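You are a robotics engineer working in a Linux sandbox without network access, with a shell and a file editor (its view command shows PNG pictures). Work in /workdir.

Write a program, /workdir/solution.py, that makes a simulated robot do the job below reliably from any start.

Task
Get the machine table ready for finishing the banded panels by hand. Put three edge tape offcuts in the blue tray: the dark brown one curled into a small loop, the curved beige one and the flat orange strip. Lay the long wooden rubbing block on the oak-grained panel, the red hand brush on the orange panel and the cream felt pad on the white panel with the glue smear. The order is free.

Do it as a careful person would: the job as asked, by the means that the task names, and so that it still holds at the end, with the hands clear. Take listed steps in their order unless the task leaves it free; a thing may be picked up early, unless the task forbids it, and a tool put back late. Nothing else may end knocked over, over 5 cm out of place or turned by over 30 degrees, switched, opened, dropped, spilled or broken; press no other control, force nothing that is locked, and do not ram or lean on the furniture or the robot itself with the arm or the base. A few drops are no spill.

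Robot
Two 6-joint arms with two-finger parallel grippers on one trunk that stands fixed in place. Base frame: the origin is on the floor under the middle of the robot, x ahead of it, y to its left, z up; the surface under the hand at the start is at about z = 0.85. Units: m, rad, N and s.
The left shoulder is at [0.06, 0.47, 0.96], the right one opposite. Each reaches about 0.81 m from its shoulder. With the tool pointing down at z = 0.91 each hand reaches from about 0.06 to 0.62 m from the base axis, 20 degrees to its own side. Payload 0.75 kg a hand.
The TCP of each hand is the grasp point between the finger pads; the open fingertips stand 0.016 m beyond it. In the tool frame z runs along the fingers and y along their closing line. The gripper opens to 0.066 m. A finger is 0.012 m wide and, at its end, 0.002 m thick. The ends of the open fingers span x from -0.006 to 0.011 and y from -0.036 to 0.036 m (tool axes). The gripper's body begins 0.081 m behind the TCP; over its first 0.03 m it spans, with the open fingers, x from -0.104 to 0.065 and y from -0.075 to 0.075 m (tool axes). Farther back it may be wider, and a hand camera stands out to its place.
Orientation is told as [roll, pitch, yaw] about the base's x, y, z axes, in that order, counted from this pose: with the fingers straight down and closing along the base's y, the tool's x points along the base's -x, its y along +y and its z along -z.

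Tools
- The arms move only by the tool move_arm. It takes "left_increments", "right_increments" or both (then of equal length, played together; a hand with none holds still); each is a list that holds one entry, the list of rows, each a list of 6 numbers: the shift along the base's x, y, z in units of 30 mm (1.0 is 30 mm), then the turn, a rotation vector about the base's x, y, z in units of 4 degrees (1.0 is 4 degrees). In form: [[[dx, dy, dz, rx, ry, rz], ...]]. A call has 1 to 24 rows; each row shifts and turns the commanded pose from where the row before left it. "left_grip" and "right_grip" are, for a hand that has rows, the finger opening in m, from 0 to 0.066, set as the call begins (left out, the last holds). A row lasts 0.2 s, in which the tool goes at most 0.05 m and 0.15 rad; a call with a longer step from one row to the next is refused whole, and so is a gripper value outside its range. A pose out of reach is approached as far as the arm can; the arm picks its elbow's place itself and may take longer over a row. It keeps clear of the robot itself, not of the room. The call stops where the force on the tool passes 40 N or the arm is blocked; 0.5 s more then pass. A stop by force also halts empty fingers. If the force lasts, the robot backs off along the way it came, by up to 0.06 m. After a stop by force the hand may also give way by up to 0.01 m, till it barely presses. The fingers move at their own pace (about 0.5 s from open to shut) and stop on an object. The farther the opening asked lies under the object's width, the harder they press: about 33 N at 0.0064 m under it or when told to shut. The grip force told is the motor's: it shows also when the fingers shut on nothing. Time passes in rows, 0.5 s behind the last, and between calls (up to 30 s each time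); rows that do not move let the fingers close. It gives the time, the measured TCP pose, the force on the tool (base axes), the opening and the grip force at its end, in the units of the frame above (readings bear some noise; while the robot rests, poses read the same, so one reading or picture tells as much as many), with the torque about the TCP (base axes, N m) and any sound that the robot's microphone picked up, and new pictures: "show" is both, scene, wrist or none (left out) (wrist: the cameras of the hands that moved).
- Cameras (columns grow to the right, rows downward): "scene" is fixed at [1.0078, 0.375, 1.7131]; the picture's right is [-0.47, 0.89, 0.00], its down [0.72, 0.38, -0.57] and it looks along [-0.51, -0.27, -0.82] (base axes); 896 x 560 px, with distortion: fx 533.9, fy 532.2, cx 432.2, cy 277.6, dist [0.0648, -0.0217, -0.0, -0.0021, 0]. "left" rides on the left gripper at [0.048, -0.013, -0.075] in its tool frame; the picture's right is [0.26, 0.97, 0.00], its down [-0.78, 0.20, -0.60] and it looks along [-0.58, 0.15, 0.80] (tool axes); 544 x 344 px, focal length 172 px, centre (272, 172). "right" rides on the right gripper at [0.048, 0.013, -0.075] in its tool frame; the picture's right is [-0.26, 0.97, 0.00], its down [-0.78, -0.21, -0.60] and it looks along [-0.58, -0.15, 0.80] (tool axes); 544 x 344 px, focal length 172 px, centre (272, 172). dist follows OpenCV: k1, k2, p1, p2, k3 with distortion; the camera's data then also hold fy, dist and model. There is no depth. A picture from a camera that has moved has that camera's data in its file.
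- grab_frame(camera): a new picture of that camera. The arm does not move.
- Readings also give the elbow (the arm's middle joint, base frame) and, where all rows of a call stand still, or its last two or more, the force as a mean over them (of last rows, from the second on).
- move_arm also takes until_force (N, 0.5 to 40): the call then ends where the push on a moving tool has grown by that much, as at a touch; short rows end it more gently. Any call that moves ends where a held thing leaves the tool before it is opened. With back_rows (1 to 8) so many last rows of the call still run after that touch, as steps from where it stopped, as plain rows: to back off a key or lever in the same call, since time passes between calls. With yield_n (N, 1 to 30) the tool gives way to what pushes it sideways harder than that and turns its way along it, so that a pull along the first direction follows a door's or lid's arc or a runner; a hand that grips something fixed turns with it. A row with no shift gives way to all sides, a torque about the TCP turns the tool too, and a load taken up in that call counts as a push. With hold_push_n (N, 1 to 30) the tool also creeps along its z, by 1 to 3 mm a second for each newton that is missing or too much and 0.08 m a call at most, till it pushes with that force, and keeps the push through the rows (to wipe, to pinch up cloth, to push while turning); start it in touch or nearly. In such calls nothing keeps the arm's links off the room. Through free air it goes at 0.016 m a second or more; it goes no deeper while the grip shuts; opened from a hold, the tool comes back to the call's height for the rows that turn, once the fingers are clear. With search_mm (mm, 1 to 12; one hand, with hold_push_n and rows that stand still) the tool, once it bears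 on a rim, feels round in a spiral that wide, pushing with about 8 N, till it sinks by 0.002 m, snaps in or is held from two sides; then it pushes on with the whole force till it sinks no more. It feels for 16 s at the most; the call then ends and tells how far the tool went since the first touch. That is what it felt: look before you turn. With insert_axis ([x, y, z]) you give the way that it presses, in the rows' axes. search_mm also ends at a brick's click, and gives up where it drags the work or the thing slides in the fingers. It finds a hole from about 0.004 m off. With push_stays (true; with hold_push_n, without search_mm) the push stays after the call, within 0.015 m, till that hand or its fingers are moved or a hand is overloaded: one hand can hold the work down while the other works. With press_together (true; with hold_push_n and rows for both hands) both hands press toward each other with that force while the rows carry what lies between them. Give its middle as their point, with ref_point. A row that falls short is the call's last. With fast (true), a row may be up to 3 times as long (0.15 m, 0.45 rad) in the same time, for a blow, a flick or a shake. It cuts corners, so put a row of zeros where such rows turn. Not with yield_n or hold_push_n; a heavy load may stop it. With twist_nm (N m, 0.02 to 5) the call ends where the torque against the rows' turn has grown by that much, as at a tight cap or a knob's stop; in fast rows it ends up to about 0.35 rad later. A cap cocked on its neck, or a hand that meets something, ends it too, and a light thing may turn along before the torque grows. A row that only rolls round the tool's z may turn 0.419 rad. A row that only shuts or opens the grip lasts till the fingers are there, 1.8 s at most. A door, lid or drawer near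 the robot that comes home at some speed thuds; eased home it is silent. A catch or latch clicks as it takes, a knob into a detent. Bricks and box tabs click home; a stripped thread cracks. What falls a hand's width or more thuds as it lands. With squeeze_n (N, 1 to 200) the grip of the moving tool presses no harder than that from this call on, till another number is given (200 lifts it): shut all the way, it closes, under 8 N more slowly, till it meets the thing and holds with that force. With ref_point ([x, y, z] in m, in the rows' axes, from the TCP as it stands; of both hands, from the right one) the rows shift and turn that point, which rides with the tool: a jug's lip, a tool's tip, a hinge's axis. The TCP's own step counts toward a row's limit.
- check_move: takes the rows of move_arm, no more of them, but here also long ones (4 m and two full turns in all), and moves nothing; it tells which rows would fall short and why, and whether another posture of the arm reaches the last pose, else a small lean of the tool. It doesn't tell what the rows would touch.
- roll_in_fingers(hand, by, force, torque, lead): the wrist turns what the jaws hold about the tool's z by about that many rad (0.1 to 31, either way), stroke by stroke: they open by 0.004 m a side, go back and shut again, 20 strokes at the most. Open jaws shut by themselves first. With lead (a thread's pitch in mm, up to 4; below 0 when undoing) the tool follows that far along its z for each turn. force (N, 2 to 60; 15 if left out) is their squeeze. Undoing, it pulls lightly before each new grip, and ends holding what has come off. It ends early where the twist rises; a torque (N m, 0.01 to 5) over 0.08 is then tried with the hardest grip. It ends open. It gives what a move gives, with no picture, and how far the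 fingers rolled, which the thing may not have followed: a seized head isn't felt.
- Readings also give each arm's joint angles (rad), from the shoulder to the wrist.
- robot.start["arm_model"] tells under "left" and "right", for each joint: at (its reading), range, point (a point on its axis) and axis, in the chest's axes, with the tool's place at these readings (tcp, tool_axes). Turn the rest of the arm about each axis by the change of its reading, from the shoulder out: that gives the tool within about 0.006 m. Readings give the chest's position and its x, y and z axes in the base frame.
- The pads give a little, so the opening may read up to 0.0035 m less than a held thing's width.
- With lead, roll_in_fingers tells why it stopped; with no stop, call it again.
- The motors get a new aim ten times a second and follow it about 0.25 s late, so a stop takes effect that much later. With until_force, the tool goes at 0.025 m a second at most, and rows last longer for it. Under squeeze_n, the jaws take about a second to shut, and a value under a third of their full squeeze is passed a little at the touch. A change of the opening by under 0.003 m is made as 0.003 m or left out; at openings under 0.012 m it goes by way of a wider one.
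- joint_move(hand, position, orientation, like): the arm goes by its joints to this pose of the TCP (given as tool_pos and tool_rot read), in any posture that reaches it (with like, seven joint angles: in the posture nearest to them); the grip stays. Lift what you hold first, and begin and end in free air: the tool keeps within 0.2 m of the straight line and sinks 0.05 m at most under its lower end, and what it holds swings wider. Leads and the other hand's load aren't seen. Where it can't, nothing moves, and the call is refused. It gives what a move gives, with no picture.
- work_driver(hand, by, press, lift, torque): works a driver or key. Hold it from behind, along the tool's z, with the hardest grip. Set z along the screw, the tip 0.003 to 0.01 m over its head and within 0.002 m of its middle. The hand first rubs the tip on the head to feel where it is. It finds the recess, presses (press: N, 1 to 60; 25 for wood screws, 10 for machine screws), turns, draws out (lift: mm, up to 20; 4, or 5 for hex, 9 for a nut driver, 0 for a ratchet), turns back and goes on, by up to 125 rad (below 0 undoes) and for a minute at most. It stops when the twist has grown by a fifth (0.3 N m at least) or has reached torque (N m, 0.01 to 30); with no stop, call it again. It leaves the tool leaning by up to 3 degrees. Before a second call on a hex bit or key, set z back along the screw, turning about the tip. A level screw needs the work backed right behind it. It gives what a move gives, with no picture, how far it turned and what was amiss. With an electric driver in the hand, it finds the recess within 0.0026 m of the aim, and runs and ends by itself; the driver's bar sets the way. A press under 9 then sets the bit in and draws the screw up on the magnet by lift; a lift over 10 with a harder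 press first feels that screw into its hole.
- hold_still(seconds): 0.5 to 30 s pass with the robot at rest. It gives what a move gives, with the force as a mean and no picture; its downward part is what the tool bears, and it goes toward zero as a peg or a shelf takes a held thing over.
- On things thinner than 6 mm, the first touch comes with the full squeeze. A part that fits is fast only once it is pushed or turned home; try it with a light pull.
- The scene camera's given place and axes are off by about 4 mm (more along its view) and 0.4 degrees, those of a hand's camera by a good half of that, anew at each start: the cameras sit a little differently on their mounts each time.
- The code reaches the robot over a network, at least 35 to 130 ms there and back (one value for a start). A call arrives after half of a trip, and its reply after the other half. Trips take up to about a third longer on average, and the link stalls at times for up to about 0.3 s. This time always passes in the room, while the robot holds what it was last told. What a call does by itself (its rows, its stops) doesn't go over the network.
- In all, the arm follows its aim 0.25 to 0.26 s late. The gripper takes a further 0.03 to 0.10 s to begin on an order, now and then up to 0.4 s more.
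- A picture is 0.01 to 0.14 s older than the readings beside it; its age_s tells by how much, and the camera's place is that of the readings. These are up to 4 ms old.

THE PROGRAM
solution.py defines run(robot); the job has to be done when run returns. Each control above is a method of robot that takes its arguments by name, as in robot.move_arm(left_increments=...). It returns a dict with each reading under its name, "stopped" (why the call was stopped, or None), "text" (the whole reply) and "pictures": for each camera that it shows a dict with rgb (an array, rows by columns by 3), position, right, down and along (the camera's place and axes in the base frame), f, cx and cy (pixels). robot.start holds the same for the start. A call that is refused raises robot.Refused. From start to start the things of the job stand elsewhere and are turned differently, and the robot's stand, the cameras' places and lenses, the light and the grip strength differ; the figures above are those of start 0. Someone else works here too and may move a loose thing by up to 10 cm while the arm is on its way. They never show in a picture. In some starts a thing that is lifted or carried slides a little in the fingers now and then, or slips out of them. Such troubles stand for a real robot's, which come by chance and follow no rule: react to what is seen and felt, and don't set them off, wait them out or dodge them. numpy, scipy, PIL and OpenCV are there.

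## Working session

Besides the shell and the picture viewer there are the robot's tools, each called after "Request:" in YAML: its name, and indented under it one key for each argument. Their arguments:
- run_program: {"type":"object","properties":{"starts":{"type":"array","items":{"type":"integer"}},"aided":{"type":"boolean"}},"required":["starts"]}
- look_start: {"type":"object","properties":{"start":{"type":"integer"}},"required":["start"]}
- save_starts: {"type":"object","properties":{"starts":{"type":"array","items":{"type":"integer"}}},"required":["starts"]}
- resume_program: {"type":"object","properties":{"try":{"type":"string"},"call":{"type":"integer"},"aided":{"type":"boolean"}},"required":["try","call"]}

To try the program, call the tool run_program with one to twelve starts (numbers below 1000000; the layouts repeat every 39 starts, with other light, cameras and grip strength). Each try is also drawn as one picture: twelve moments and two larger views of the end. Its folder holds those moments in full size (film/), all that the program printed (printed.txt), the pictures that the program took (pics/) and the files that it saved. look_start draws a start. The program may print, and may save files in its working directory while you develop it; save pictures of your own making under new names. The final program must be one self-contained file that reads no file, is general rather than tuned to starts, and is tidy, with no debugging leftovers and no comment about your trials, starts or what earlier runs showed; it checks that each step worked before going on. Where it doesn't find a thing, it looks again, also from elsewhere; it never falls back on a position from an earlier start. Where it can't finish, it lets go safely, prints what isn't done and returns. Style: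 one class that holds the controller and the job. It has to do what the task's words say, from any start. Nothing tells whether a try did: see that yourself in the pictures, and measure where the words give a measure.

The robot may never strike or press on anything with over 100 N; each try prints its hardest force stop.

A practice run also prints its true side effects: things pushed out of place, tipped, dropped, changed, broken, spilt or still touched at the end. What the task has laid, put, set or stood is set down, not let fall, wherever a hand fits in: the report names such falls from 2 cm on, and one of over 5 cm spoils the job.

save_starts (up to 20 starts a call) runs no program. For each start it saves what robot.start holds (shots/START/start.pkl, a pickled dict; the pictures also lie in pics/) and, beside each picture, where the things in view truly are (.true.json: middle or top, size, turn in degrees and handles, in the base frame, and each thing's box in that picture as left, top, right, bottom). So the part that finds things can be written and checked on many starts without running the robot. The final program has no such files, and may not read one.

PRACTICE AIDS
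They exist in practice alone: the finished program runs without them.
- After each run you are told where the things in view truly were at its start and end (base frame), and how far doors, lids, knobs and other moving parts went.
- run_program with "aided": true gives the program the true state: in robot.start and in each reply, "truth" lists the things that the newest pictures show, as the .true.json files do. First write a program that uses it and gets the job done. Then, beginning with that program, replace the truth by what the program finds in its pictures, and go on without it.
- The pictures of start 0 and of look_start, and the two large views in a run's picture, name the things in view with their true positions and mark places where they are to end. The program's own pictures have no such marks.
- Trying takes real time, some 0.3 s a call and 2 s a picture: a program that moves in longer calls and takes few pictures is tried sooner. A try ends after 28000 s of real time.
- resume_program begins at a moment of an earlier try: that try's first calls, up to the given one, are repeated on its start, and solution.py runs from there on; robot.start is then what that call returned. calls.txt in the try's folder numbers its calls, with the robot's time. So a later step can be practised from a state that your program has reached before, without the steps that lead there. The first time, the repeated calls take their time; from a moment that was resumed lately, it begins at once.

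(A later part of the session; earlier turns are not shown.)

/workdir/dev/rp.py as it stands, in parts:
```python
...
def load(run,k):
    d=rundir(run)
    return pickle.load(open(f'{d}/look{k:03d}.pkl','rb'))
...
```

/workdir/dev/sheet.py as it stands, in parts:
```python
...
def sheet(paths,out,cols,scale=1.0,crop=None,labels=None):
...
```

Request:
run_program:
  starts: [200,201,202,203,204,205,206,207,208,209,210,211]
  aided: false

```text
start 200: the program ran to its end; ended at 305 s after 184 calls; force stops 0; side effects: none; picture: runs/025_start200/film.png
truly, at the start (base frame, m): curled dark offcut middle [0.434, 0.148, 0.859], turned -175.0 degrees; blue offcut tray middle [0.51, -0.09, 0.872], turned 90.0 degrees; curled tape offcut middle [0.279, -0.016, 0.861], turned -22.0 degrees; wooden rubbing block middle [0.511, -0.292, 0.866], turned 171.0 degrees; oak drawer panel middle [0.68, -0.19, 0.859], turned 90.0 degrees; hand brush middle [0.411, 0.233, 0.889], turned 3.0 degrees; orange shelf panel middle [0.733, 0.149, 0.859], turned -174.0 degrees; hard felt pad middle [0.309, -0.286, 0.862], turned 96.0 degrees; white door panel middle [0.547, -0.478, 0.859], turned 9.0 degrees; tape offcut middle [0.55, -0.211, 0.85], turned -167.0 degrees; tape offcut middle [0.471, -0.077, 0.854], turned 90.0 degrees; tape offcut middle [0.496, -0.089, 0.854], turned 90.0 degrees; tape offcut middle [0.523, -0.081, 0.854], turned 90.0 degrees; part label middle [0.68, -0.19, 0.868], turned 90.0 degrees; tool drawer middle [0.362, -0.297, 0.677], slid to 0.0 (shut 0.0, open 0.34); spares drawer middle [0.362, 0.163, 0.677], slid to 0.0 (shut 0.0, open 0.34)
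truly, at the end (base frame, m): curled dark offcut middle [0.492, -0.09, 0.865], turned 109.0 degrees; blue offcut tray middle [0.51, -0.09, 0.872], turned 90.0 degrees; curled tape offcut middle [0.547, -0.103, 0.866], turned 72.0 degrees; wooden rubbing block middle [0.681, -0.211, 0.884], turned -128.0 degrees; oak drawer panel middle [0.68, -0.19, 0.859], turned 90.0 degrees; hand brush middle [0.629, 0.171, 0.907], turned -40.0 degrees; orange shelf panel middle [0.733, 0.149, 0.859], turned -174.0 degrees; hard felt pad middle [0.547, -0.478, 0.88], turned 47.0 degrees; white door panel middle [0.547, -0.478, 0.859], turned 9.0 degrees; tape offcut middle [0.526, -0.092, 0.855], turned -1.0 degrees; glue pot lid middle [0.62, 0.44, 0.976], turned to -0.0 degrees (shut 0.0, open 105.0); ring spanner middle [0.433, 0.673, 0.854], turned -155.0 degrees; pressure roller middle [0.63, 0.308, 0.884], turned to 0.0 degrees (shut 0.0, open 360.0); tool drawer middle [0.362, -0.297, 0.677], slid to 0.0 (shut 0.0, open 0.34); tape offcut middle [0.471, -0.077, 0.854], turned 90.0 degrees; tape offcut middle [0.496, -0.089, 0.854], turned 90.0 degrees
truly, parts that move: tool drawer slides from 0 (shut) to 340 (open) mm: 0 at the start, 0 to 0 on the way, 0 at the end; spares drawer slides from 0 (shut) to 340 (open) mm: 0 at the start, 0 to 0 on the way, 0 at the end; glue pot lid turns from 0 (shut) to 105 (open) degrees: -0 at the start, -0 to -0 on the way, -0 at the end; pressure roller turns from 0 (shut) to 360 (open) degrees: 0 at the start, 0 to 0 on the way, 0 at the end; glue roller turns from 0 (shut) to 360 (open) degrees: 0 at the start, 0 to 0 on the way, 0 at the end
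Done: all six things are seen in their places.

start 201: the program ran to its end; ended at 312 s after 214 calls; force stops 0; side effects: none; picture: runs/025_start201/film.png
truly, at the start (base frame, m): curled dark offcut middle [0.267, 0.095, 0.859], turned -119.0 degrees; blue offcut tray middle [0.49, -0.04, 0.872], turned 90.0 degrees; curled tape offcut middle [0.348, -0.035, 0.861], turned -151.0 degrees; wooden rubbing block middle [0.427, -0.247, 0.866], turned -164.0 degrees; oak drawer panel middle [0.66, -0.14, 0.859], turned 90.0 degrees; hand brush middle [0.422, 0.277, 0.889], turned -84.0 degrees; orange shelf panel middle [0.74, 0.159, 0.859], turned 156.0 degrees; hard felt pad middle [0.347, -0.161, 0.862], turned 3.0 degrees; white door panel middle [0.532, -0.409, 0.859], turned -168.0 degrees; tape offcut middle [0.541, -0.156, 0.85], turned 177.0 degrees; tape offcut middle [0.451, -0.027, 0.854], turned 90.0 degrees; tape offcut middle [0.476, -0.039, 0.854], turned 90.0 degrees; tape offcut middle [0.503, -0.031, 0.854], turned 90.0 degrees; part label middle [0.66, -0.14, 0.868], turned 90.0 degrees; tool drawer middle [0.362, -0.247, 0.677], slid to 0.0 (shut 0.0, open 0.34); spares drawer middle [0.362, 0.213, 0.677], slid to 0.0 (shut 0.0, open 0.34)
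truly, at the end (base frame, m): curled dark offcut middle [0.505, -0.008, 0.864], turned -103.0 degrees; blue offcut tray middle [0.489, -0.03, 0.872], turned 93.0 degrees; curled tape offcut middle [0.461, -0.049, 0.866], turned -94.0 degrees; wooden rubbing block middle [0.661, -0.168, 0.884], turned -127.0 degrees; oak drawer panel middle [0.66, -0.14, 0.859], turned 90.0 degrees; hand brush middle [0.737, 0.16, 0.907], turned 156.0 degrees; orange shelf panel middle [0.74, 0.159, 0.859], turned 156.0 degrees; hard felt pad middle [0.532, -0.409, 0.88], turned -33.0 degrees; white door panel middle [0.532, -0.409, 0.859], turned -168.0 degrees; tape offcut middle [0.506, -0.042, 0.855], turned -176.0 degrees; glue pot lid middle [0.62, 0.49, 0.976], turned to -0.0 degrees (shut 0.0, open 105.0); pressure roller middle [0.63, 0.358, 0.884], turned to 0.0 degrees (shut 0.0, open 360.0); tool drawer middle [0.362, -0.247, 0.677], slid to 0.0 (shut 0.0, open 0.34); spares drawer middle [0.362, 0.213, 0.677], slid to 0.0 (shut 0.0, open 0.34)
truly, parts that move: tool drawer slides from 0 (shut) to 340 (open) mm: 0 at the start, 0 to 0 on the way, 0 at the end; spares drawer slides from 0 (shut) to 340 (open) mm: 0 at the start, 0 to 0 on the way, 0 at the end; glue pot lid turns from 0 (shut) to 105 (open) degrees: -0 at the start, -0 to -0 on the way, -0 at the end; pressure roller turns from 0 (shut) to 360 (open) degrees: 0 at the start, 0 to 0 on the way, 0 at the end; main switch turns from 0 (shut) to 60 (open) degrees: 60 at the start, 60 to 60 on the way, 60 at the end; glue roller turns from 0 (shut) to 360 (open) degrees: 0 at the start, 0 to 0 on the way, 0 at the end
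Trying again: the curve has shifted in the fingers.
Trying again: the curve has shifted in the fingers.
Trying again: the curve has shifted in the fingers.
Done: all six things are seen in their places.

start 202: the program ran to its end; ended at 295 s after 190 calls; force stops 0; side effects: none; picture: runs/025_start202/film.png
truly, at the start (base frame, m): curled dark offcut middle [0.366, 0.27, 0.859], turned -86.0 degrees; blue offcut tray middle [0.408, 0.099, 0.872], turned -90.0 degrees; curled tape offcut middle [0.266, 0.124, 0.861], turned -154.0 degrees; wooden rubbing block middle [0.38, -0.187, 0.866], turned 0.0 degrees; oak drawer panel middle [0.59, -0.067, 0.859], turned 90.0 degrees; hand brush middle [0.447, 0.343, 0.889], turned -93.0 degrees; orange shelf panel middle [0.673, 0.221, 0.859], turned -21.0 degrees; hard felt pad middle [0.364, -0.126, 0.862], turned -179.0 degrees; white door panel middle [0.46, -0.312, 0.859], turned 175.0 degrees; tape offcut middle [0.447, -0.096, 0.85], turned 159.0 degrees; tape offcut middle [0.395, 0.09, 0.854], turned -90.0 degrees; tape offcut middle [0.422, 0.098, 0.854], turned -90.0 degrees; tape offcut middle [0.447, 0.086, 0.854], turned -90.0 degrees; part label middle [0.59, -0.067, 0.868], turned 90.0 degrees; tool drawer middle [0.362, -0.147, 0.677], slid to 0.0 (shut 0.0, open 0.34)
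truly, at the end (base frame, m): curled dark offcut middle [0.426, 0.131, 0.864], turned -121.0 degrees; blue offcut tray middle [0.408, 0.099, 0.872], turned -90.0 degrees; curled tape offcut middle [0.365, 0.106, 0.865], turned -98.0 degrees; wooden rubbing block middle [0.576, -0.097, 0.884], turned -112.0 degrees; oak drawer panel middle [0.59, -0.067, 0.859], turned 90.0 degrees; hand brush middle [0.682, 0.216, 0.907], turned 167.0 degrees; orange shelf panel middle [0.673, 0.221, 0.859], turned -21.0 degrees; hard felt pad middle [0.46, -0.312, 0.88], turned 160.0 degrees; white door panel middle [0.46, -0.312, 0.859], turned 174.0 degrees; tape offcut middle [0.425, 0.079, 0.855], turned 104.0 degrees; glue pot lid middle [0.62, 0.59, 0.976], turned to -0.0 degrees (shut 0.0, open 105.0); pressure roller middle [0.63, 0.458, 0.884], turned to 0.0 degrees (shut 0.0, open 360.0); tape offcut middle [0.395, 0.09, 0.854], turned -90.0 degrees; tape offcut middle [0.422, 0.098, 0.854], turned -90.0 degrees; tape offcut middle [0.447, 0.086, 0.854], turned -90.0 degrees; spares drawer middle [0.362, 0.313, 0.677], slid to 0.0 (shut 0.0, open 0.34)
truly, parts that move: tool drawer slides from 0 (shut) to 340 (open) mm: 0 at the start, 0 to 0 on the way, 0 at the end; glue pot lid turns from 0 (shut) to 105 (open) degrees: -0 at the start, -0 to -0 on the way, -0 at the end; pressure roller turns from 0 (shut) to 360 (open) degrees: 0 at the start, 0 to 0 on the way, 0 at the end; spares drawer slides from 0 (shut) to 340 (open) mm: 0 at the start, 0 to 0 on the way, 0 at the end; glue roller turns from 0 (shut) to 360 (open) degrees: 0 at the start, 0 to 0 on the way, 0 at the end
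Done: all six things are seen in their places.

start 203: the program ran to its end; ended at 310 s after 187 calls; force stops 0; side effects: none; picture: runs/025_start203/film.png
truly, at the start (base frame, m): curled dark offcut middle [0.278, 0.157, 0.859], turned 113.0 degrees; blue offcut tray middle [0.471, 0.01, 0.872], turned 90.0 degrees; curled tape offcut middle [0.276, 0.058, 0.861], turned 4.0 degrees; wooden rubbing block middle [0.399, -0.178, 0.866], turned 6.0 degrees; oak drawer panel middle [0.641, -0.09, 0.859], turned 90.0 degrees; hand brush middle [0.375, 0.328, 0.889], turned 2.0 degrees; orange shelf panel middle [0.714, 0.268, 0.859], turned -155.0 degrees; hard felt pad middle [0.357, -0.06, 0.862], turned -77.0 degrees; white door panel middle [0.465, -0.347, 0.859], turned -6.0 degrees; tape offcut middle [0.475, -0.111, 0.85], turned -164.0 degrees; tape offcut middle [0.432, 0.023, 0.854], turned 90.0 degrees; tape offcut middle [0.457, 0.011, 0.854], turned 90.0 degrees; tape offcut middle [0.484, 0.019, 0.854], turned 90.0 degrees; shelf label middle [0.625, 0.27, 0.868], turned -155.0 degrees; tool drawer middle [0.362, -0.197, 0.677], slid to 0.0 (shut 0.0, open 0.34); part label middle [0.641, -0.09, 0.868], turned 90.0 degrees
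truly, at the end (base frame, m): curled dark offcut middle [0.489, 0.003, 0.864], turned 103.0 degrees; blue offcut tray middle [0.471, 0.01, 0.872], turned 90.0 degrees; curled tape offcut middle [0.441, 0.019, 0.866], turned -96.0 degrees; wooden rubbing block middle [0.641, -0.13, 0.884], turned 52.0 degrees; oak drawer panel middle [0.641, -0.09, 0.859], turned 90.0 degrees; hand brush middle [0.657, 0.259, 0.907], turned -14.0 degrees; orange shelf panel middle [0.714, 0.268, 0.859], turned -155.0 degrees; hard felt pad middle [0.464, -0.346, 0.88], turned -51.0 degrees; white door panel middle [0.465, -0.347, 0.859], turned -6.0 degrees; tape offcut middle [0.475, 0.028, 0.855], turned 86.0 degrees; glue pot lid middle [0.62, 0.54, 0.976], turned to -0.0 degrees (shut 0.0, open 105.0); pressure roller middle [0.63, 0.408, 0.884], turned to 0.0 degrees (shut 0.0, open 360.0); shelf label middle [0.625, 0.27, 0.868], turned -155.0 degrees; spares drawer middle [0.362, 0.263, 0.677], slid to 0.0 (shut 0.0, open 0.34); glue roller middle [0.686, 0.422, 0.884], turned to 0.0 degrees (shut 0.0, open 360.0); tool drawer middle [0.362, -0.197, 0.677], slid to 0.0 (shut 0.0, open 0.34)
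truly, parts that move: tool drawer slides from 0 (shut) to 340 (open) mm: 0 at the start, 0 to 0 on the way, 0 at the end; glue pot lid turns from 0 (shut) to 105 (open) degrees: -0 at the start, -0 to -0 on the way, -0 at the end; pressure roller turns from 0 (shut) to 360 (open) degrees: 0 at the start, 0 to 0 on the way, 0 at the end; spares drawer slides from 0 (shut) to 340 (open) mm: 0 at the start, 0 to 0 on the way, 0 at the end; glue roller turns from 0 (shut) to 360 (open) degrees: 0 at the start, 0 to 0 on the way, 0 at the end; emergency stop button slides from 0 (shut) to 8 (open) mm: 0 at the start, 0 to 0 on the way, 0 at the end
Done: all six things are seen in their places.

start 204: the program ran to its end; ended at 305 s after 189 calls; force stops 0; side effects: none; picture: runs/025_start204/film.png
truly, at the start (base frame, m): curled dark offcut middle [0.349, 0.104, 0.859], turned 137.0 degrees; blue offcut tray middle [0.484, -0.06, 0.872], turned -97.0 degrees; curled tape offcut middle [0.325, -0.088, 0.861], turned -18.0 degrees; wooden rubbing block middle [0.503, -0.297, 0.866], turned 165.0 degrees; oak drawer panel middle [0.702, -0.19, 0.859], turned 90.0 degrees; hand brush middle [0.513, 0.229, 0.889], turned 109.0 degrees; orange shelf panel middle [0.751, 0.134, 0.859], turned 66.0 degrees; hard felt pad middle [0.301, -0.205, 0.862], turned -171.0 degrees; white door panel middle [0.538, -0.451, 0.859], turned 172.0 degrees; tape offcut middle [0.418, -0.202, 0.85], turned -89.0 degrees; tape offcut middle [0.47, -0.067, 0.854], turned -97.0 degrees; tape offcut middle [0.498, -0.063, 0.854], turned -97.0 degrees; tape offcut middle [0.521, -0.078, 0.854], turned -97.0 degrees; spares drawer middle [0.362, 0.163, 0.677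], slid to 0.0 (shut 0.0, open 0.34)
truly, at the end (base frame, m): curled dark offcut middle [0.5, -0.022, 0.864], turned 126.0 degrees; blue offcut tray middle [0.484, -0.059, 0.872], turned -97.0 degrees; curled tape offcut middle [0.447, -0.037, 0.865], turned -100.0 degrees; wooden rubbing block middle [0.702, -0.21, 0.884], turned -135.0 degrees; oak drawer panel middle [0.702, -0.19, 0.859], turned 90.0 degrees; hand brush middle [0.793, 0.125, 0.907], turned 156.0 degrees; orange shelf panel middle [0.751, 0.134, 0.859], turned 66.0 degrees; hard felt pad middle [0.537, -0.451, 0.88], turned 150.0 degrees; white door panel middle [0.538, -0.451, 0.859], turned 172.0 degrees; tape offcut middle [0.498, -0.075, 0.855], turned -12.0 degrees; glue pot lid middle [0.62, 0.44, 0.976], turned to -0.0 degrees (shut 0.0, open 105.0); ring spanner middle [0.433, 0.673, 0.854], turned -155.0 degrees; pressure roller middle [0.63, 0.308, 0.884], turned to 0.0 degrees (shut 0.0, open 360.0); tool drawer middle [0.362, -0.297, 0.677], slid to 0.0 (shut 0.0, open 0.34); main switch middle [0.223, 0.5, 0.655], turned to 60.0 degrees (shut 0.0, open 60.0); green tie film roll middle [0.491, 0.75, 0.886], turned 0.0 degrees
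truly, parts that move: spares drawer slides from 0 (shut) to 340 (open) mm: 0 at the start, 0 to 0 on the way, 0 at the end; glue pot lid turns from 0 (shut) to 105 (open) degrees: -0 at the start, -0 to -0 on the way, -0 at the end; pressure roller turns from 0 (shut) to 360 (open) degrees: 0 at the start, 0 to 0 on the way, 0 at the end; tool drawer slides from 0 (shut) to 340 (open) mm: 0 at the start, 0 to 0 on the way, 0 at the end; main switch turns from 0 (shut) to 60 (open) degrees: 60 at the start, 60 to 60 on the way, 60 at the end; wing screw turns from 0 (shut) to 180 (open) degrees: 0 at the start, 0 to 0 on the way, 0 at the end; glue roller turns from 0 (shut) to 360 (open) degrees: 0 at the start, 0 to 0 on the way, 0 at the end
Trying again: the curve has moved.
Done: all six things are seen in their places.

start 205: the program ran to its end; ended at 305 s after 192 calls; force stops 0; side effects: none; picture: runs/025_start205/film.png
truly, at the start (base frame, m): curled dark offcut middle [0.323, 0.101, 0.859], turned 34.0 degrees; blue offcut tray middle [0.482, -0.094, 0.872], turned -170.0 degrees; curled tape offcut middle [0.328, -0.018, 0.861], turned -55.0 degrees; wooden rubbing block middle [0.376, -0.251, 0.866], turned -162.0 degrees; oak drawer panel middle [0.677, -0.14, 0.859], turned 90.0 degrees; hand brush middle [0.438, 0.239, 0.889], turned 163.0 degrees; orange shelf panel middle [0.677, 0.16, 0.859], turned 90.0 degrees; hard felt pad middle [0.292, -0.132, 0.862], turned 160.0 degrees; white door panel middle [0.592, -0.405, 0.859], turned -8.0 degrees; tape offcut middle [0.493, -0.213, 0.85], turned -102.0 degrees; tape offcut middle [0.476, -0.135, 0.854], turned -170.0 degrees; tape offcut middle [0.483, -0.108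, 0.854], turned -170.0 degrees; tape offcut middle [0.471, -0.083, 0.854], turned -170.0 degrees; part label middle [0.677, -0.14, 0.868], turned 90.0 degrees; tool drawer middle [0.362, -0.247, 0.677], slid to 0.0 (shut 0.0, open 0.34); spares drawer middle [0.362, 0.213, 0.677], slid to 0.0 (shut 0.0, open 0.34)
truly, at the end (base frame, m): curled dark offcut middle [0.515, -0.1, 0.864], turned 42.0 degrees; blue offcut tray middle [0.482, -0.094, 0.872], turned -170.0 degrees; curled tape offcut middle [0.461, -0.064, 0.865], turned 178.0 degrees; wooden rubbing block middle [0.677, -0.171, 0.884], turned -135.0 degrees; oak drawer panel middle [0.677, -0.14, 0.859], turned 90.0 degrees; hand brush middle [0.687, 0.147, 0.907], turned 127.0 degrees; orange shelf panel middle [0.677, 0.16, 0.859], turned 90.0 degrees; hard felt pad middle [0.58, -0.402, 0.88], turned 157.0 degrees; white door panel middle [0.592, -0.405, 0.859], turned -8.0 degrees; tape offcut middle [0.463, -0.104, 0.855], turned -177.0 degrees; glue pot lid middle [0.62, 0.49, 0.976], turned to -0.0 degrees (shut 0.0, open 105.0); pressure roller middle [0.63, 0.358, 0.884], turned to 0.0 degrees (shut 0.0, open 360.0); tape offcut middle [0.476, -0.135, 0.854], turned -170.0 degrees; ring spanner middle [0.433, 0.723, 0.854], turned -155.0 degrees; tape offcut middle [0.483, -0.108, 0.854], turned -170.0 degrees; tape offcut middle [0.47, -0.084, 0.854], turned -170.0 degrees
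truly, parts that move: tool drawer slides from 0 (shut) to 340 (open) mm: 0 at the start, 0 to 0 on the way, 0 at the end; spares drawer slides from 0 (shut) to 340 (open) mm: 0 at the start, 0 to 0 on the way, 0 at the end; glue pot lid turns from 0 (shut) to 105 (open) degrees: -0 at the start, -0 to -0 on the way, -0 at the end; pressure roller turns from 0 (shut) to 360 (open) degrees: 0 at the start, 0 to 0 on the way, 0 at the end; glue roller turns from 0 (shut) to 360 (open) degrees: 0 at the start, 0 to 0 on the way, 0 at the end
Trying again: the block has moved.
Done: all six things are seen in their places.

start 206: the program ran to its end; ended at 304 s after 196 calls; force stops 0; side effects: none; picture: runs/025_start206/film.png
truly, at the start (base frame, m): curled dark offcut middle [0.376, 0.275, 0.859], turned 125.0 degrees; blue offcut tray middle [0.467, 0.028, 0.872], turned 93.0 degrees; curled tape offcut middle [0.323, 0.042, 0.861], turned 161.0 degrees; wooden rubbing block middle [0.363, -0.224, 0.866], turned 163.0 degrees; oak drawer panel middle [0.637, -0.09, 0.859], turned 90.0 degrees; hand brush middle [0.475, 0.383, 0.889], turned -86.0 degrees; orange shelf panel middle [0.687, 0.243, 0.859], turned -117.0 degrees; hard felt pad middle [0.303, -0.121, 0.862], turned 127.0 degrees; white door panel middle [0.374, -0.363, 0.859], turned -2.0 degrees; tape offcut middle [0.492, -0.157, 0.85], turned -158.0 degrees; tape offcut middle [0.427, 0.039, 0.854], turned 93.0 degrees; tape offcut middle [0.453, 0.028, 0.854], turned 93.0 degrees; tape offcut middle [0.479, 0.038, 0.854], turned 93.0 degrees; shelf label middle [0.615, 0.19, 0.868], turned -117.0 degrees; spares drawer middle [0.362, 0.263, 0.677], slid to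 0.0 (shut 0.0, open 0.34)
truly, at the end (base frame, m): curled dark offcut middle [0.451, 0.001, 0.865], turned 121.0 degrees; blue offcut tray middle [0.467, 0.028, 0.872], turned 93.0 degrees; curled tape offcut middle [0.496, 0.041, 0.867], turned 85.0 degrees; wooden rubbing block middle [0.636, -0.11, 0.884], turned 52.0 degrees; oak drawer panel middle [0.637, -0.09, 0.859], turned 90.0 degrees; hand brush middle [0.713, 0.261, 0.907], turned -154.0 degrees; orange shelf panel middle [0.687, 0.243, 0.859], turned -117.0 degrees; hard felt pad middle [0.374, -0.364, 0.88], turned 133.0 degrees; white door panel middle [0.374, -0.363, 0.859], turned -2.0 degrees; tape offcut middle [0.483, 0.0, 0.855], turned -175.0 degrees; glue pot lid middle [0.62, 0.54, 0.976], turned to -0.0 degrees (shut 0.0, open 105.0); pressure roller middle [0.63, 0.408, 0.884], turned to 0.0 degrees (shut 0.0, open 360.0); spares drawer middle [0.362, 0.263, 0.677], slid to 0.0 (shut 0.0, open 0.34); shelf label middle [0.615, 0.19, 0.868], turned -117.0 degrees; glue roller middle [0.686, 0.422, 0.884], turned to 0.0 degrees (shut 0.0, open 360.0); tape offcut middle [0.427, 0.039, 0.854], turned 93.0 degrees
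truly, parts that move: spares drawer slides from 0 (shut) to 340 (open) mm: 0 at the start, 0 to 0 on the way, 0 at the end; glue pot lid turns from 0 (shut) to 105 (open) degrees: -0 at the start, -0 to -0 on the way, -0 at the end; pressure roller turns from 0 (shut) to 360 (open) degrees: 0 at the start, 0 to 0 on the way, 0 at the end; glue roller turns from 0 (shut) to 360 (open) degrees: 0 at the start, 0 to 0 on the way, 0 at the end; tool drawer slides from 0 (shut) to 340 (open) mm: 0 at the start, 0 to 0 on the way, 0 at the end
Trying again: the brush has shifted in the fingers.
Done: all six things are seen in their places.

start 207: the program ran to its end; ended at 327 s after 203 calls; force stops 0; side effects: none; picture: runs/025_start207/film.png
truly, at the start (base frame, m): curled dark offcut middle [0.284, 0.165, 0.859], turned -21.0 degrees; blue offcut tray middle [0.453, 0.01, 0.872], turned 90.0 degrees; curled tape offcut middle [0.304, 0.002, 0.861], turned 16.0 degrees; wooden rubbing block middle [0.361, -0.195, 0.866], turned 10.0 degrees; oak drawer panel middle [0.623, -0.09, 0.859], turned 90.0 degrees; hand brush middle [0.4, 0.375, 0.889], turned -95.0 degrees; orange shelf panel middle [0.623, 0.21, 0.859], turned 90.0 degrees; hard felt pad middle [0.288, -0.094, 0.862], turned -173.0 degrees; white door panel middle [0.463, -0.34, 0.859], turned 0.0 degrees; tape offcut middle [0.497, -0.122, 0.85], turned 29.0 degrees; tape offcut middle [0.414, 0.023, 0.854], turned 90.0 degrees; tape offcut middle [0.439, 0.011, 0.854], turned 90.0 degrees; tape offcut middle [0.466, 0.019, 0.854], turned 90.0 degrees; part label middle [0.623, -0.09, 0.868], turned 90.0 degrees; tool drawer middle [0.362, -0.197, 0.677], slid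 to 0.0 (shut 0.0, open 0.34)
truly, at the end (base frame, m): curled dark offcut middle [0.471, -0.016, 0.864], turned -67.0 degrees; blue offcut tray middle [0.453, 0.01, 0.872], turned 90.0 degrees; curled tape offcut middle [0.419, 0.023, 0.866], turned -102.0 degrees; wooden rubbing block middle [0.622, -0.1, 0.884], turned 53.0 degrees; oak drawer panel middle [0.623, -0.09, 0.859], turned 90.0 degrees; hand brush middle [0.63, 0.212, 0.907], turned 120.0 degrees; orange shelf panel middle [0.623, 0.21, 0.859], turned 90.0 degrees; hard felt pad middle [0.451, -0.332, 0.88], turned 158.0 degrees; white door panel middle [0.463, -0.34, 0.859], turned 0.0 degrees; tape offcut middle [0.451, 0.031, 0.855], turned 92.0 degrees; glue pot lid middle [0.62, 0.54, 0.976], turned to -0.0 degrees (shut 0.0, open 105.0); pressure roller middle [0.63, 0.408, 0.884], turned to 0.0 degrees (shut 0.0, open 360.0); spares drawer middle [0.362, 0.263, 0.677], slid to 0.0 (shut 0.0, open 0.34); glue roller middle [0.686, 0.422, 0.884], turned to 0.0 degrees (shut 0.0, open 360.0); shelf label middle [0.663, 0.29, 0.868], turned 90.0 degrees; tool drawer middle [0.362, -0.197, 0.677], slid to 0.0 (shut 0.0, open 0.34)
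truly, parts that move: tool drawer slides from 0 (shut) to 340 (open) mm: 0 at the start, 0 to 0 on the way, 0 at the end; glue pot lid turns from 0 (shut) to 105 (open) degrees: -0 at the start, -0 to -0 on the way, -0 at the end; pressure roller turns from 0 (shut) to 360 (open) degrees: 0 at the start, 0 to 0 on the way, 0 at the end; spares drawer slides from 0 (shut) to 340 (open) mm: 0 at the start, 0 to 0 on the way, 0 at the end; glue roller turns from 0 (shut) to 360 (open) degrees: 0 at the start, 0 to 0 on the way, 0 at the end; emergency stop button slides from 0 (shut) to 8 (open) mm: 0 at the start, 0 to 0 on the way, 0 at the end
Trying again: the pad has moved.
Done: all six things are seen in their places.

start 208: the program ran to its end; ended at 435 s after 290 calls; force stops 0; side effects: felt pad on the floor; felt pad was dropped, not set down; hard felt pad was let fall 87 cm into its place; picture: runs/025_start208/film.png
truly, at the start (base frame, m): curled dark offcut middle [0.293, 0.331, 0.859], turned -1.0 degrees; blue offcut tray middle [0.497, 0.19, 0.872], turned 104.0 degrees; curled tape offcut middle [0.336, 0.213, 0.861], turned 113.0 degrees; wooden rubbing block middle [0.458, -0.01, 0.866], turned 0.0 degrees; oak drawer panel middle [0.668, 0.11, 0.859], turned 90.0 degrees; hand brush middle [0.406, 0.47, 0.889], turned -9.0 degrees; orange shelf panel middle [0.749, 0.418, 0.859], turned -79.0 degrees; hard felt pad middle [0.371, 0.07, 0.862], turned -101.0 degrees; white door panel middle [0.55, -0.157, 0.859], turned -5.0 degrees; tape offcut middle [0.499, 0.046, 0.85], turned -14.0 degrees; tape offcut middle [0.456, 0.193, 0.854], turned 104.0 degrees; tape offcut middle [0.483, 0.188, 0.854], turned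 104.0 degrees; tape offcut middle [0.507, 0.202, 0.854], turned 104.0 degrees; tool drawer middle [0.362, 0.003, 0.677], slid to 0.0 (shut 0.0, open 0.34)
truly, at the end (base frame, m): curled dark offcut middle [0.471, 0.218, 0.865], turned -48.0 degrees; blue offcut tray middle [0.497, 0.19, 0.872], turned 104.0 degrees; curled tape offcut middle [0.538, 0.208, 0.866], turned 93.0 degrees; wooden rubbing block middle [0.668, 0.15, 0.884], turned -53.0 degrees; oak drawer panel middle [0.668, 0.11, 0.859], turned 90.0 degrees; hand brush middle [0.695, 0.444, 0.907], turned -19.0 degrees; orange shelf panel middle [0.749, 0.418, 0.859], turned -79.0 degrees; white door panel middle [0.55, -0.157, 0.859], turned -5.0 degrees; tape offcut middle [0.504, 0.198, 0.855], turned 21.0 degrees; tape offcut middle [0.456, 0.193, 0.854], turned 104.0 degrees; tape offcut middle [0.483, 0.188, 0.854], turned 104.0 degrees; tape offcut middle [0.507, 0.202, 0.854], turned 104.0 degrees; spares drawer middle [0.362, 0.463, 0.677], slid to 0.0 (shut 0.0, open 0.34); pressure roller middle [0.63, 0.608, 0.884], turned to 0.0 degrees (shut 0.0, open 360.0)
truly, parts that move: tool drawer slides from 0 (shut) to 340 (open) mm: 0 at the start, 0 to 0 on the way, 0 at the end; spares drawer slides from 0 (shut) to 340 (open) mm: 0 at the start, 0 to 0 on the way, 0 at the end; pressure roller turns from 0 (shut) to 360 (open) degrees: 0 at the start, 0 to 0 on the way, 0 at the end; glue roller turns from 0 (shut) to 360 (open) degrees: 0 at the start, 0 to 0 on the way, 0 at the end; glue pot lid turns from 0 (shut) to 105 (open) degrees: -0 at the start, -0 to -0 on the way, -0 at the end
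Trying again: the white panel has moved.
Trying again: the white panel has moved.
Trying again: the white panel has moved.
Trying again: the white panel has moved.
Trying again: the white panel has moved.
Trying again: the white panel has moved.
Trying again: the white panel has moved.
Trying again: the white panel has moved.
Trying again: the white panel has moved.
Trying again: the white panel has moved.
Trying again: the white panel has moved.
Trying again: the white panel has moved.
Trying again: the white panel has moved.
Trying again: the white panel has moved.
Trying again: the loop is not where it was seen.
Not confirmed: the pad was laid, but is not seen at the end.

start 209: the program ran to its end; ended at 275 s after 183 calls; force stops 0; side effects: none; picture: runs/025_start209/film.png
truly, at the start (base frame, m): curled dark offcut middle [0.392, 0.379, 0.859], turned 165.0 degrees; blue offcut tray middle [0.478, 0.219, 0.872], turned 81.0 degrees; curled tape offcut middle [0.309, 0.247, 0.861], turned 27.0 degrees; wooden rubbing block middle [0.385, -0.016, 0.866], turned 175.0 degrees; oak drawer panel middle [0.641, 0.11, 0.859], turned 90.0 degrees; hand brush middle [0.374, 0.53, 0.889], turned -22.0 degrees; orange shelf panel middle [0.754, 0.427, 0.859], turned 25.0 degrees; hard felt pad middle [0.3, 0.099, 0.862], turned 159.0 degrees; white door panel middle [0.466, -0.155, 0.859], turned -176.0 degrees; tape offcut middle [0.5, 0.001, 0.85], turned 96.0 degrees; tape offcut middle [0.441, 0.238, 0.854], turned 81.0 degrees; tape offcut middle [0.464, 0.222, 0.854], turned 81.0 degrees; tape offcut middle [0.492, 0.226, 0.854], turned 81.0 degrees
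truly, at the end (base frame, m): curled dark offcut middle [0.457, 0.196, 0.864], turned -132.0 degrees; blue offcut tray middle [0.478, 0.219, 0.872], turned 81.0 degrees; curled tape offcut middle [0.52, 0.218, 0.866], turned 74.0 degrees; wooden rubbing block middle [0.642, 0.12, 0.884], turned 128.0 degrees; oak drawer panel middle [0.641, 0.11, 0.859], turned 90.0 degrees; hand brush middle [0.757, 0.434, 0.907], turned -178.0 degrees; orange shelf panel middle [0.754, 0.427, 0.859], turned 25.0 degrees; hard felt pad middle [0.41, -0.134, 0.88], turned 124.0 degrees; white door panel middle [0.466, -0.155, 0.859], turned -176.0 degrees; tape offcut middle [0.494, 0.219, 0.855], turned 21.0 degrees; tape offcut middle [0.441, 0.238, 0.854], turned 81.0 degrees; tape offcut middle [0.464, 0.222, 0.854], turned 81.0 degrees; tape offcut middle [0.492, 0.226, 0.854], turned 81.0 degrees; spares drawer middle [0.362, 0.463, 0.677], slid to 0.0 (shut 0.0, open 0.34); pressure roller middle [0.63, 0.608, 0.884], turned to 0.0 degrees (shut 0.0, open 360.0)
truly, parts that move: spares drawer slides from 0 (shut) to 340 (open) mm: 0 at the start, 0 to 0 on the way, 0 at the end; pressure roller turns from 0 (shut) to 360 (open) degrees: 0 at the start, 0 to 0 on the way, 0 at the end; glue roller turns from 0 (shut) to 360 (open) degrees: 0 at the start, 0 to 0 on the way, 0 at the end; glue pot lid turns from 0 (shut) to 105 (open) degrees: -0 at the start, -0 to -0 on the way, -0 at the end; tool drawer slides from 0 (shut) to 340 (open) mm: 0 at the start, 0 to 0 on the way, 0 at the end
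Done: all six things are seen in their places.

start 210: the program ran to its end; ended at 284 s after 190 calls; force stops 0; side effects: none; picture: runs/025_start210/film.png
truly, at the start (base frame, m): curled dark offcut middle [0.385, 0.199, 0.859], turned -173.0 degrees; blue offcut tray middle [0.47, -0.038, 0.872], turned 90.0 degrees; curled tape offcut middle [0.315, -0.03, 0.861], turned -36.0 degrees; wooden rubbing block middle [0.418, -0.258, 0.866], turned 9.0 degrees; oak drawer panel middle [0.64, -0.138, 0.859], turned 90.0 degrees; hand brush middle [0.461, 0.403, 0.889], turned -72.0 degrees; orange shelf panel middle [0.732, 0.227, 0.859], turned -20.0 degrees; hard felt pad middle [0.325, -0.166, 0.862], turned -103.0 degrees; white door panel middle [0.48, -0.388, 0.859], turned 0.0 degrees; tape offcut middle [0.503, -0.179, 0.85], turned 51.0 degrees; tape offcut middle [0.431, -0.025, 0.854], turned 90.0 degrees; tape offcut middle [0.456, -0.037, 0.854], turned 90.0 degrees; tape offcut middle [0.483, -0.029, 0.854], turned 90.0 degrees; part label middle [0.64, -0.138, 0.868], turned 90.0 degrees; tool drawer middle [0.412, -0.197, 0.677], slid to 0.0 (shut 0.0, open 0.34)
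truly, at the end (base frame, m): curled dark offcut middle [0.493, -0.039, 0.865], turned 111.0 degrees; blue offcut tray middle [0.47, -0.038, 0.872], turned 90.0 degrees; curled tape offcut middle [0.441, -0.043, 0.866], turned -96.0 degrees; wooden rubbing block middle [0.639, -0.169, 0.884], turned 53.0 degrees; oak drawer panel middle [0.64, -0.138, 0.859], turned 90.0 degrees; hand brush middle [0.737, 0.224, 0.907], turned 160.0 degrees; orange shelf panel middle [0.732, 0.227, 0.859], turned -20.0 degrees; hard felt pad middle [0.481, -0.38, 0.88], turned -150.0 degrees; white door panel middle [0.48, -0.388, 0.859], turned 0.0 degrees; tape offcut middle [0.487, -0.047, 0.855], turned 0.0 degrees; glue pot lid middle [0.67, 0.54, 0.976], turned to -0.0 degrees (shut 0.0, open 105.0); pressure roller middle [0.68, 0.408, 0.884], turned to 0.0 degrees (shut 0.0, open 360.0); spares drawer middle [0.412, 0.263, 0.677], slid to 0.0 (shut 0.0, open 0.34)
truly, parts that move: tool drawer slides from 0 (shut) to 340 (open) mm: 0 at the start, 0 to 0 on the way, 0 at the end; glue pot lid turns from 0 (shut) to 105 (open) degrees: -0 at the start, -0 to -0 on the way, -0 at the end; pressure roller turns from 0 (shut) to 360 (open) degrees: 0 at the start, 0 to 0 on the way, 0 at the end; spares drawer slides from 0 (shut) to 340 (open) mm: 0 at the start, 0 to 0 on the way, 0 at the end; glue roller turns from 0 (shut) to 360 (open) degrees: 0 at the start, 0 to 0 on the way, 0 at the end
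Done: all six things are seen in their places.

start 211: the program ran to its end; ended at 355 s after 214 calls; force stops 0; side effects: none; picture: runs/025_start211/film.png
truly, at the start (base frame, m): curled dark offcut middle [0.285, 0.018, 0.859], turned 107.0 degrees; blue offcut tray middle [0.532, 0.005, 0.872], turned -106.0 degrees; curled tape offcut middle [0.344, -0.105, 0.861], turned 13.0 degrees; wooden rubbing block middle [0.413, -0.274, 0.866], turned -178.0 degrees; oak drawer panel middle [0.696, -0.19, 0.859], turned 90.0 degrees; hand brush middle [0.487, 0.283, 0.889], turned -75.0 degrees; orange shelf panel middle [0.727, 0.13, 0.859], turned -86.0 degrees; hard felt pad middle [0.333, -0.189, 0.862], turned -12.0 degrees; white door panel middle [0.428, -0.466, 0.859], turned 2.0 degrees; tape offcut middle [0.514, -0.212, 0.85], turned 4.0 degrees; tape offcut middle [0.517, 0.0, 0.854], turned -106.0 degrees; tape offcut middle [0.545, 0.0, 0.854], turned -106.0 degrees; tape offcut middle [0.566, -0.018, 0.854], turned -106.0 degrees; part label middle [0.696, -0.19, 0.868], turned 90.0 degrees; tool drawer middle [0.362, -0.297, 0.677], slid to 0.0 (shut 0.0, open 0.34); spares drawer middle [0.362, 0.163, 0.677], slid to 0.0 (shut 0.0, open 0.34)
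truly, at the end (base frame, m): curled dark offcut middle [0.541, 0.053, 0.864], turned 145.0 degrees; blue offcut tray middle [0.532, 0.005, 0.872], turned -106.0 degrees; curled tape offcut middle [0.529, -0.021, 0.866], turned 25.0 degrees; wooden rubbing block middle [0.696, -0.209, 0.884], turned -134.0 degrees; oak drawer panel middle [0.696, -0.19, 0.859], turned 90.0 degrees; hand brush middle [0.672, 0.229, 0.907], turned -25.0 degrees; orange shelf panel middle [0.727, 0.13, 0.859], turned -86.0 degrees; hard felt pad middle [0.428, -0.466, 0.88], turned -50.0 degrees; white door panel middle [0.428, -0.466, 0.859], turned 2.0 degrees; tape offcut middle [0.544, 0.0, 0.855], turned 61.0 degrees; glue pot lid middle [0.62, 0.44, 0.976], turned to -0.0 degrees (shut 0.0, open 105.0); ring spanner middle [0.433, 0.673, 0.854], turned -155.0 degrees; pressure roller middle [0.63, 0.308, 0.884], turned to 0.0 degrees (shut 0.0, open 360.0); glue roller middle [0.686, 0.322, 0.884], turned to 0.0 degrees (shut 0.0, open 360.0); green tie film roll middle [0.491, 0.75, 0.886], turned 0.0 degrees; main switch middle [0.223, 0.5, 0.655], turned to 60.0 degrees (shut 0.0, open 60.0)
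truly, parts that move: tool drawer slides from 0 (shut) to 340 (open) mm: 0 at the start, 0 to 0 on the way, 0 at the end; spares drawer slides from 0 (shut) to 340 (open) mm: 0 at the start, 0 to 0 on the way, 0 at the end; glue pot lid turns from 0 (shut) to 105 (open) degrees: -0 at the start, -0 to -0 on the way, -0 at the end; pressure roller turns from 0 (shut) to 360 (open) degrees: 0 at the start, 0 to 0 on the way, 0 at the end; glue roller turns from 0 (shut) to 360 (open) degrees: 0 at the start, 0 to 0 on the way, 0 at the end; main switch turns from 0 (shut) to 60 (open) degrees: 60 at the start, 60 to 60 on the way, 60 at the end
Done: all six things are seen in their places.
```

View /workdir/runs/025_start208/film.png

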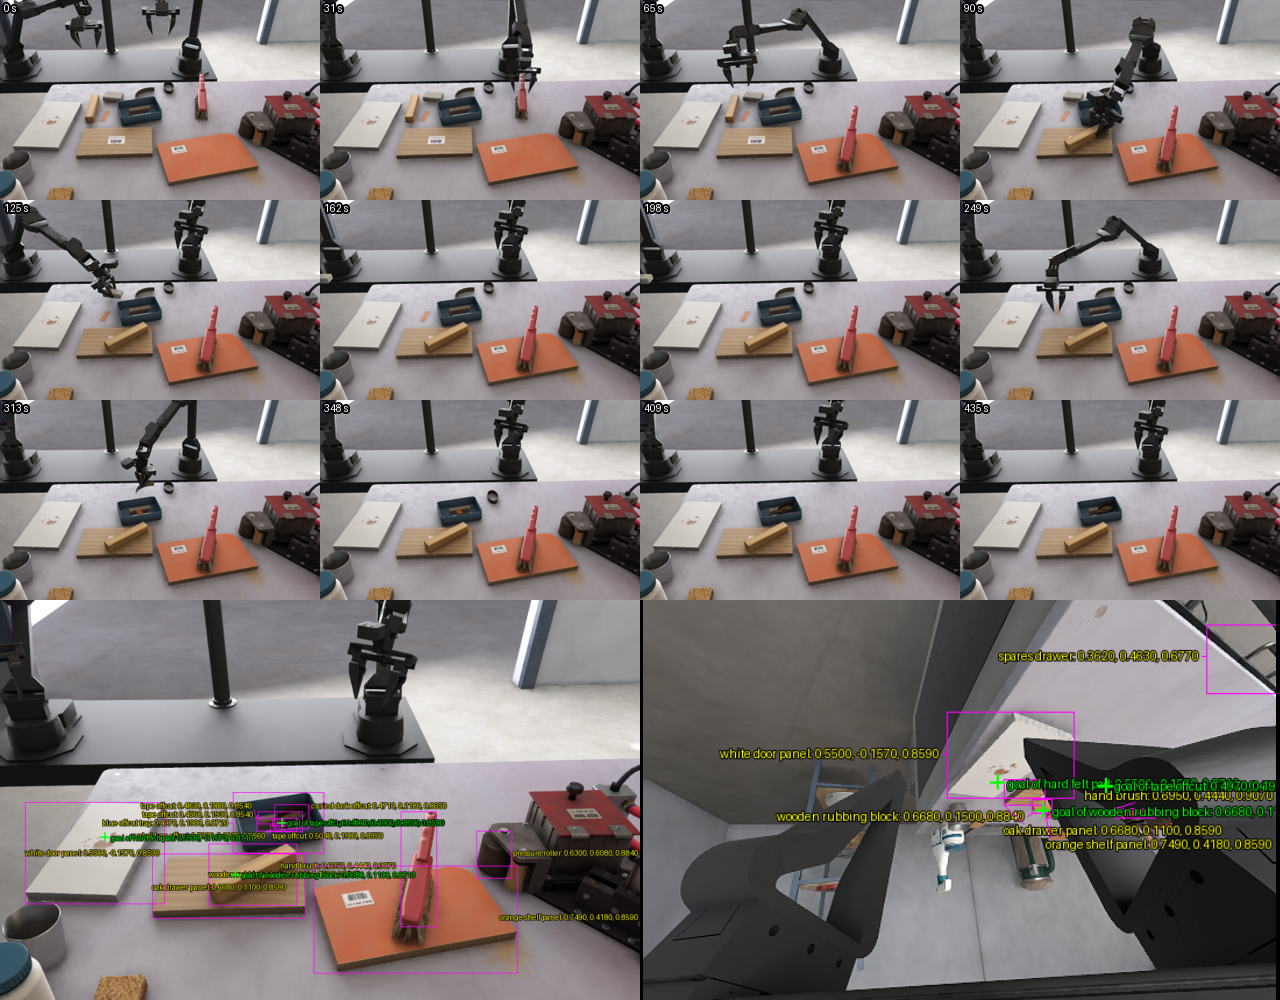

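```bash
cd /workdir/runs/025_start208; ls | head -20; ls pics | tr '\n' ' '; sed -n 55,150p calls.txt | cut -c1-170
```

```text
calls.txt
film
film.png
pics
printed.txt
solution.py
000_left.json 000_left.png 000_right.json 000_right.png 000_scene.json 000_scene.png 007_scene.json 007_scene.png 008_left.json 008_left.png 010_right.json 010_right.png 011_scene.json 011_scene.png 015_left.json 015_left.png 018_left.json 018_left.png 023_left.json 023_left.png 027_left.json 027_left.png 031_left.json 031_left.png 042_left.json 042_left.png 044_scene.json 044_scene.png 049_left.json 049_left.png 052_left.json 052_left.png 059_left.json 059_left.png 063_left.json 063_left.png 065_left.json 065_left.png 074_left.json 074_left.png 075_scene.json 075_scene.png 082_right.json 082_right.png 087_right.json 087_right.png 093_right.json 093_right.png 098_right.json 098_right.png 100_scene.json 100_scene.png 101_right.json 101_right.png 104_right.json 104_right.png 106_scene.json 106_scene.png 107_right.json 107_right.png 110_right.json 110_right.png 112_scene.json 112_scene.png 113_right.json 113_right.png 116_right.json 116_right.png 118_scene.json 118_scene.png 119_right.json 119_right.png 122_right.json 122_right.png 124_scene.json 124_scene.png 125_right.json 125_right.png 128_right.json 128_right.png 130_scene.json 130_scene.png 131_right.json 131_right.png 134_right.json 134_right.png 136_scene.json 136_scene.png 137_right.json 137_right.png 140_right.json 140_right.png 142_scene.json 142_scene.png 143_right.json 143_right.png 146_right.json 146_right.png 148_scene.json 148_scene.png 149_right.json 149_right.png 152_right.json 152_right.png 154_scene.json 154_scene.png 155_right.json 155_right.png 158_right.json 158_right.png 160_scene.json 160_scene.png 161_right.json 161_right.png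 164_right.json 164_right.png 166_scene.json 166_scene.png 167_right.json 167_right.png 170_right.json 170_right.png 172_scene.json 172_scene.png 173_right.json 173_right.png 176_right.json 176_right.png 178_scene.json 178_scene.png 179_right.json 179_right.png 184_scene.json 184_scene.png 191_left.json 191_left.png 195_left.json 195_left.png 201_left.json 201_left.png 203_left.json 203_left.png 205_left.json 205_left.png 209_left.json 209_left.png 211_scene.json 211_scene.png 214_left.json 214_left.png 218_left.json 218_left.png 225_left.json 225_left.png 228_left.json 228_left.png 233_left.json 233_left.png 240_left.json 240_left.png 241_scene.json 241_scene.png 244_left.json 244_left.png 247_left.json 247_left.png 252_left.json 252_left.png 256_left.json 256_left.png 259_left.json 259_left.png 264_left.json 264_left.png 265_scene.json 265_scene.png 268_left.json 268_left.png 271_left.json 271_left.png 277_scene.json 277_scene.png 278_left.json 278_left.png 279_right.json 279_right.png 282_right.json 282_right.png 283_scene.json 283_scene.png 288_left.json 288_left.png 291_left.json 291_left.png 296_left.json 296_left.png 299_left.json 299_left.png 302_left.json 302_left.png 307_left.json 307_left.png 311_scene.json 311_scene.png 312_left.json 312_left.png 313_right.json 313_right.png 316_right.json 316_right.png 55 89.8 s move_arm
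56 90.5 s move_arm
57 93.2 s move_arm
58 95.2 s move_arm
59 96.2 s move_arm
60 96.9 s move_arm
61 97.1 s grab_frame
62 104.7 s move_arm
63 105.9 s move_arm
64 111.3 s move_arm
65 112.3 s move_arm
66 113.0 s move_arm
67 116.3 s move_arm
68 117.1 s move_arm
69 117.9 s move_arm
70 118.7 s move_arm
71 120.1 s move_arm
72 123.3 s move_arm
73 124.6 s move_arm
74 125.4 s move_arm
75 126.3 s move_arm
76 132.5 s move_arm
77 134.8 s move_arm
78 135.8 s move_arm
79 136.5 s move_arm
80 137.5 s move_arm
81 137.6 s grab_frame
82 138.7 s move_arm
83 141.2 s move_arm
84 142.0 s move_arm
85 142.8 s move_arm
86 143.8 s move_arm
87 143.9 s grab_frame
88 145.1 s move_arm
89 147.2 s move_arm
90 148.0 s move_arm
91 148.8 s move_arm
92 149.8 s move_arm
93 149.9 s grab_frame
94 151.0 s move_arm
95 153.2 s move_arm
96 154.0 s move_arm
97 154.8 s move_arm
98 155.9 s move_arm
99 156.0 s grab_frame
100 157.1 s move_arm
101 159.3 s move_arm
102 160.1 s move_arm
103 160.9 s move_arm
104 161.9 s move_arm
105 161.9 s grab_frame
106 163.1 s move_arm
107 165.3 s move_arm
108 166.0 s move_arm
109 166.8 s move_arm
110 167.8 s move_arm
111 167.9 s grab_frame
112 169.0 s move_arm
113 171.2 s move_arm
114 172.0 s move_arm
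115 172.8 s move_arm
116 173.8 s move_arm
117 173.9 s grab_frame
118 175.0 s move_arm
119 177.2 s move_arm
120 178.0 s move_arm
121 178.8 s move_arm
122 179.8 s move_arm
123 179.8 s grab_frame
124 180.9 s move_arm
125 183.2 s move_arm
126 184.1 s move_arm
127 184.8 s move_arm
128 185.9 s move_arm
129 185.9 s grab_frame
130 187.1 s move_arm
131 189.2 s move_arm
132 190.0 s move_arm
133 190.8 s move_arm
134 191.8 s move_arm
135 191.8 s grab_frame
136 193.0 s move_arm
137 195.3 s move_arm
138 196.1 s move_arm
139 196.8 s move_arm
140 197.8 s move_arm
141 197.9 s grab_frame
142 199.0 s move_arm
143 201.3 s move_arm
144 202.1 s move_arm
145 202.8 s move_arm
146 203.8 s move_arm
147 203.9 s grab_frame
148 205.1 s move_arm
149 207.3 s move_arm
150 208.1 s move_arm
```

```bash
cd /workdir/dev; cat sheet.py; python - <<'E'
from sheet import sheet
from PIL import Image
import numpy as np, json
d='/workdir/runs/025_start208/pics/'
L=['007_scene','010_right','082_right','087_right','093_right','098_right','101_right','179_right','100_scene']
ims=[np.array(Image.open(d+l+'.png').convert('RGB').resize((544,344))) for l in L]
sheet(ims,'/workdir/view/a.png',3,labels=L)
for l in L: print(l,json.load(open(d+l+'.json')).get('position'))
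E
```

```text
import sys
from PIL import Image, ImageDraw
def sheet(paths,out,cols,scale=1.0,crop=None,labels=None):
    ims=[Image.open(p).convert('RGB') if isinstance(p,str) else p for p in paths]
    if crop: ims=[i.crop(crop) for i in ims]
    ims=[i.resize((int(i.width*scale),int(i.height*scale)),Image.LANCZOS) for i in ims]
    w=max(i.width for i in ims);h=max(i.height for i in ims)
    rows=(len(ims)+cols-1)//cols
    S=Image.new('RGB',(w*cols,h*rows))
    d=ImageDraw.Draw(S)
    for k,i in enumerate(ims):
        S.paste(i,((k%cols)*w,(k//cols)*h))
        d.text(((k%cols)*w+3,(k//cols)*h+3),str(labels[k] if labels else k),fill=(255,255,0))
    S.save(out)Traceback (most recent call last):
  File "<stdin>", line 7, in <module>
  File "/workdir/dev/sheet.py", line 6, in sheet
    ims=[i.resize((int(i.width*scale),int(i.height*scale)),Image.LANCZOS) for i in ims]
                       ^^^^^^^
AttributeError: 'numpy.ndarray' object has no attribute 'width'
```

View /workdir/view/a.png

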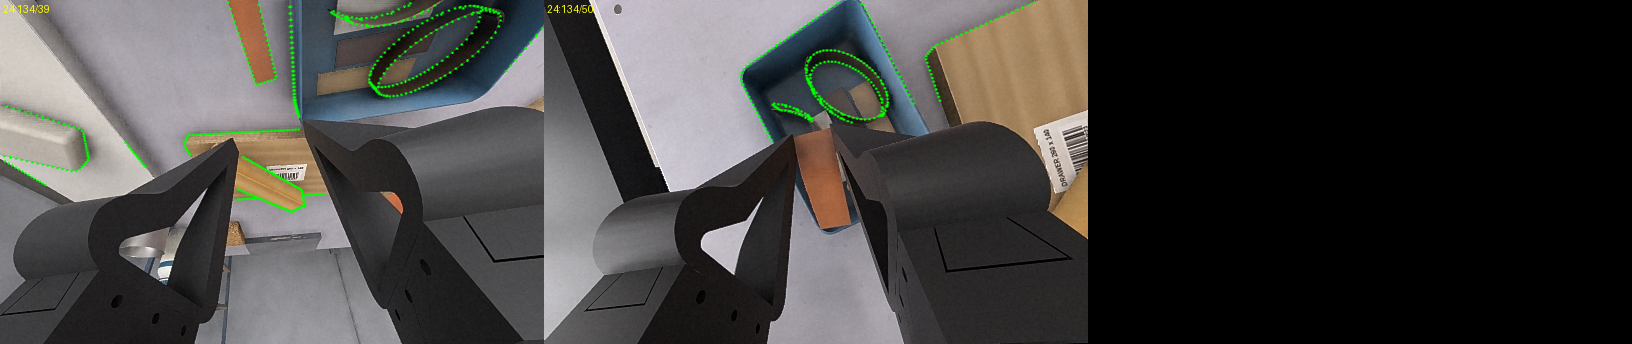

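```bash
cd /workdir/dev; python - <<'E'
from sheet import sheet
from PIL import Image
import numpy as np, json
d='/workdir/runs/025_start208/pics/'
L=['007_scene','010_right','082_right','087_right','093_right','098_right','101_right','179_right','100_scene']
ims=[Image.open(d+l+'.png').convert('RGB').resize((544,344)) for l in L]
sheet(ims,'/workdir/view/a.png',3,labels=L)
for l in L: print(l,json.load(open(d+l+'.json')).get('position'))
E
```

```text
007_scene [1.3698, 0.2226, 1.5179]
010_right [0.2264, -0.435, 1.1173]
082_right [0.3382, -0.0051, 1.0756]
087_right [0.3454, -0.0101, 0.9328]
093_right [0.3438, -0.0096, 0.9296]
098_right [0.4057, -0.4536, 1.0542]
101_right [0.4052, -0.4529, 1.0651]
179_right [0.4058, -0.4516, 1.0332]
100_scene [1.3698, 0.2226, 1.5179]
```

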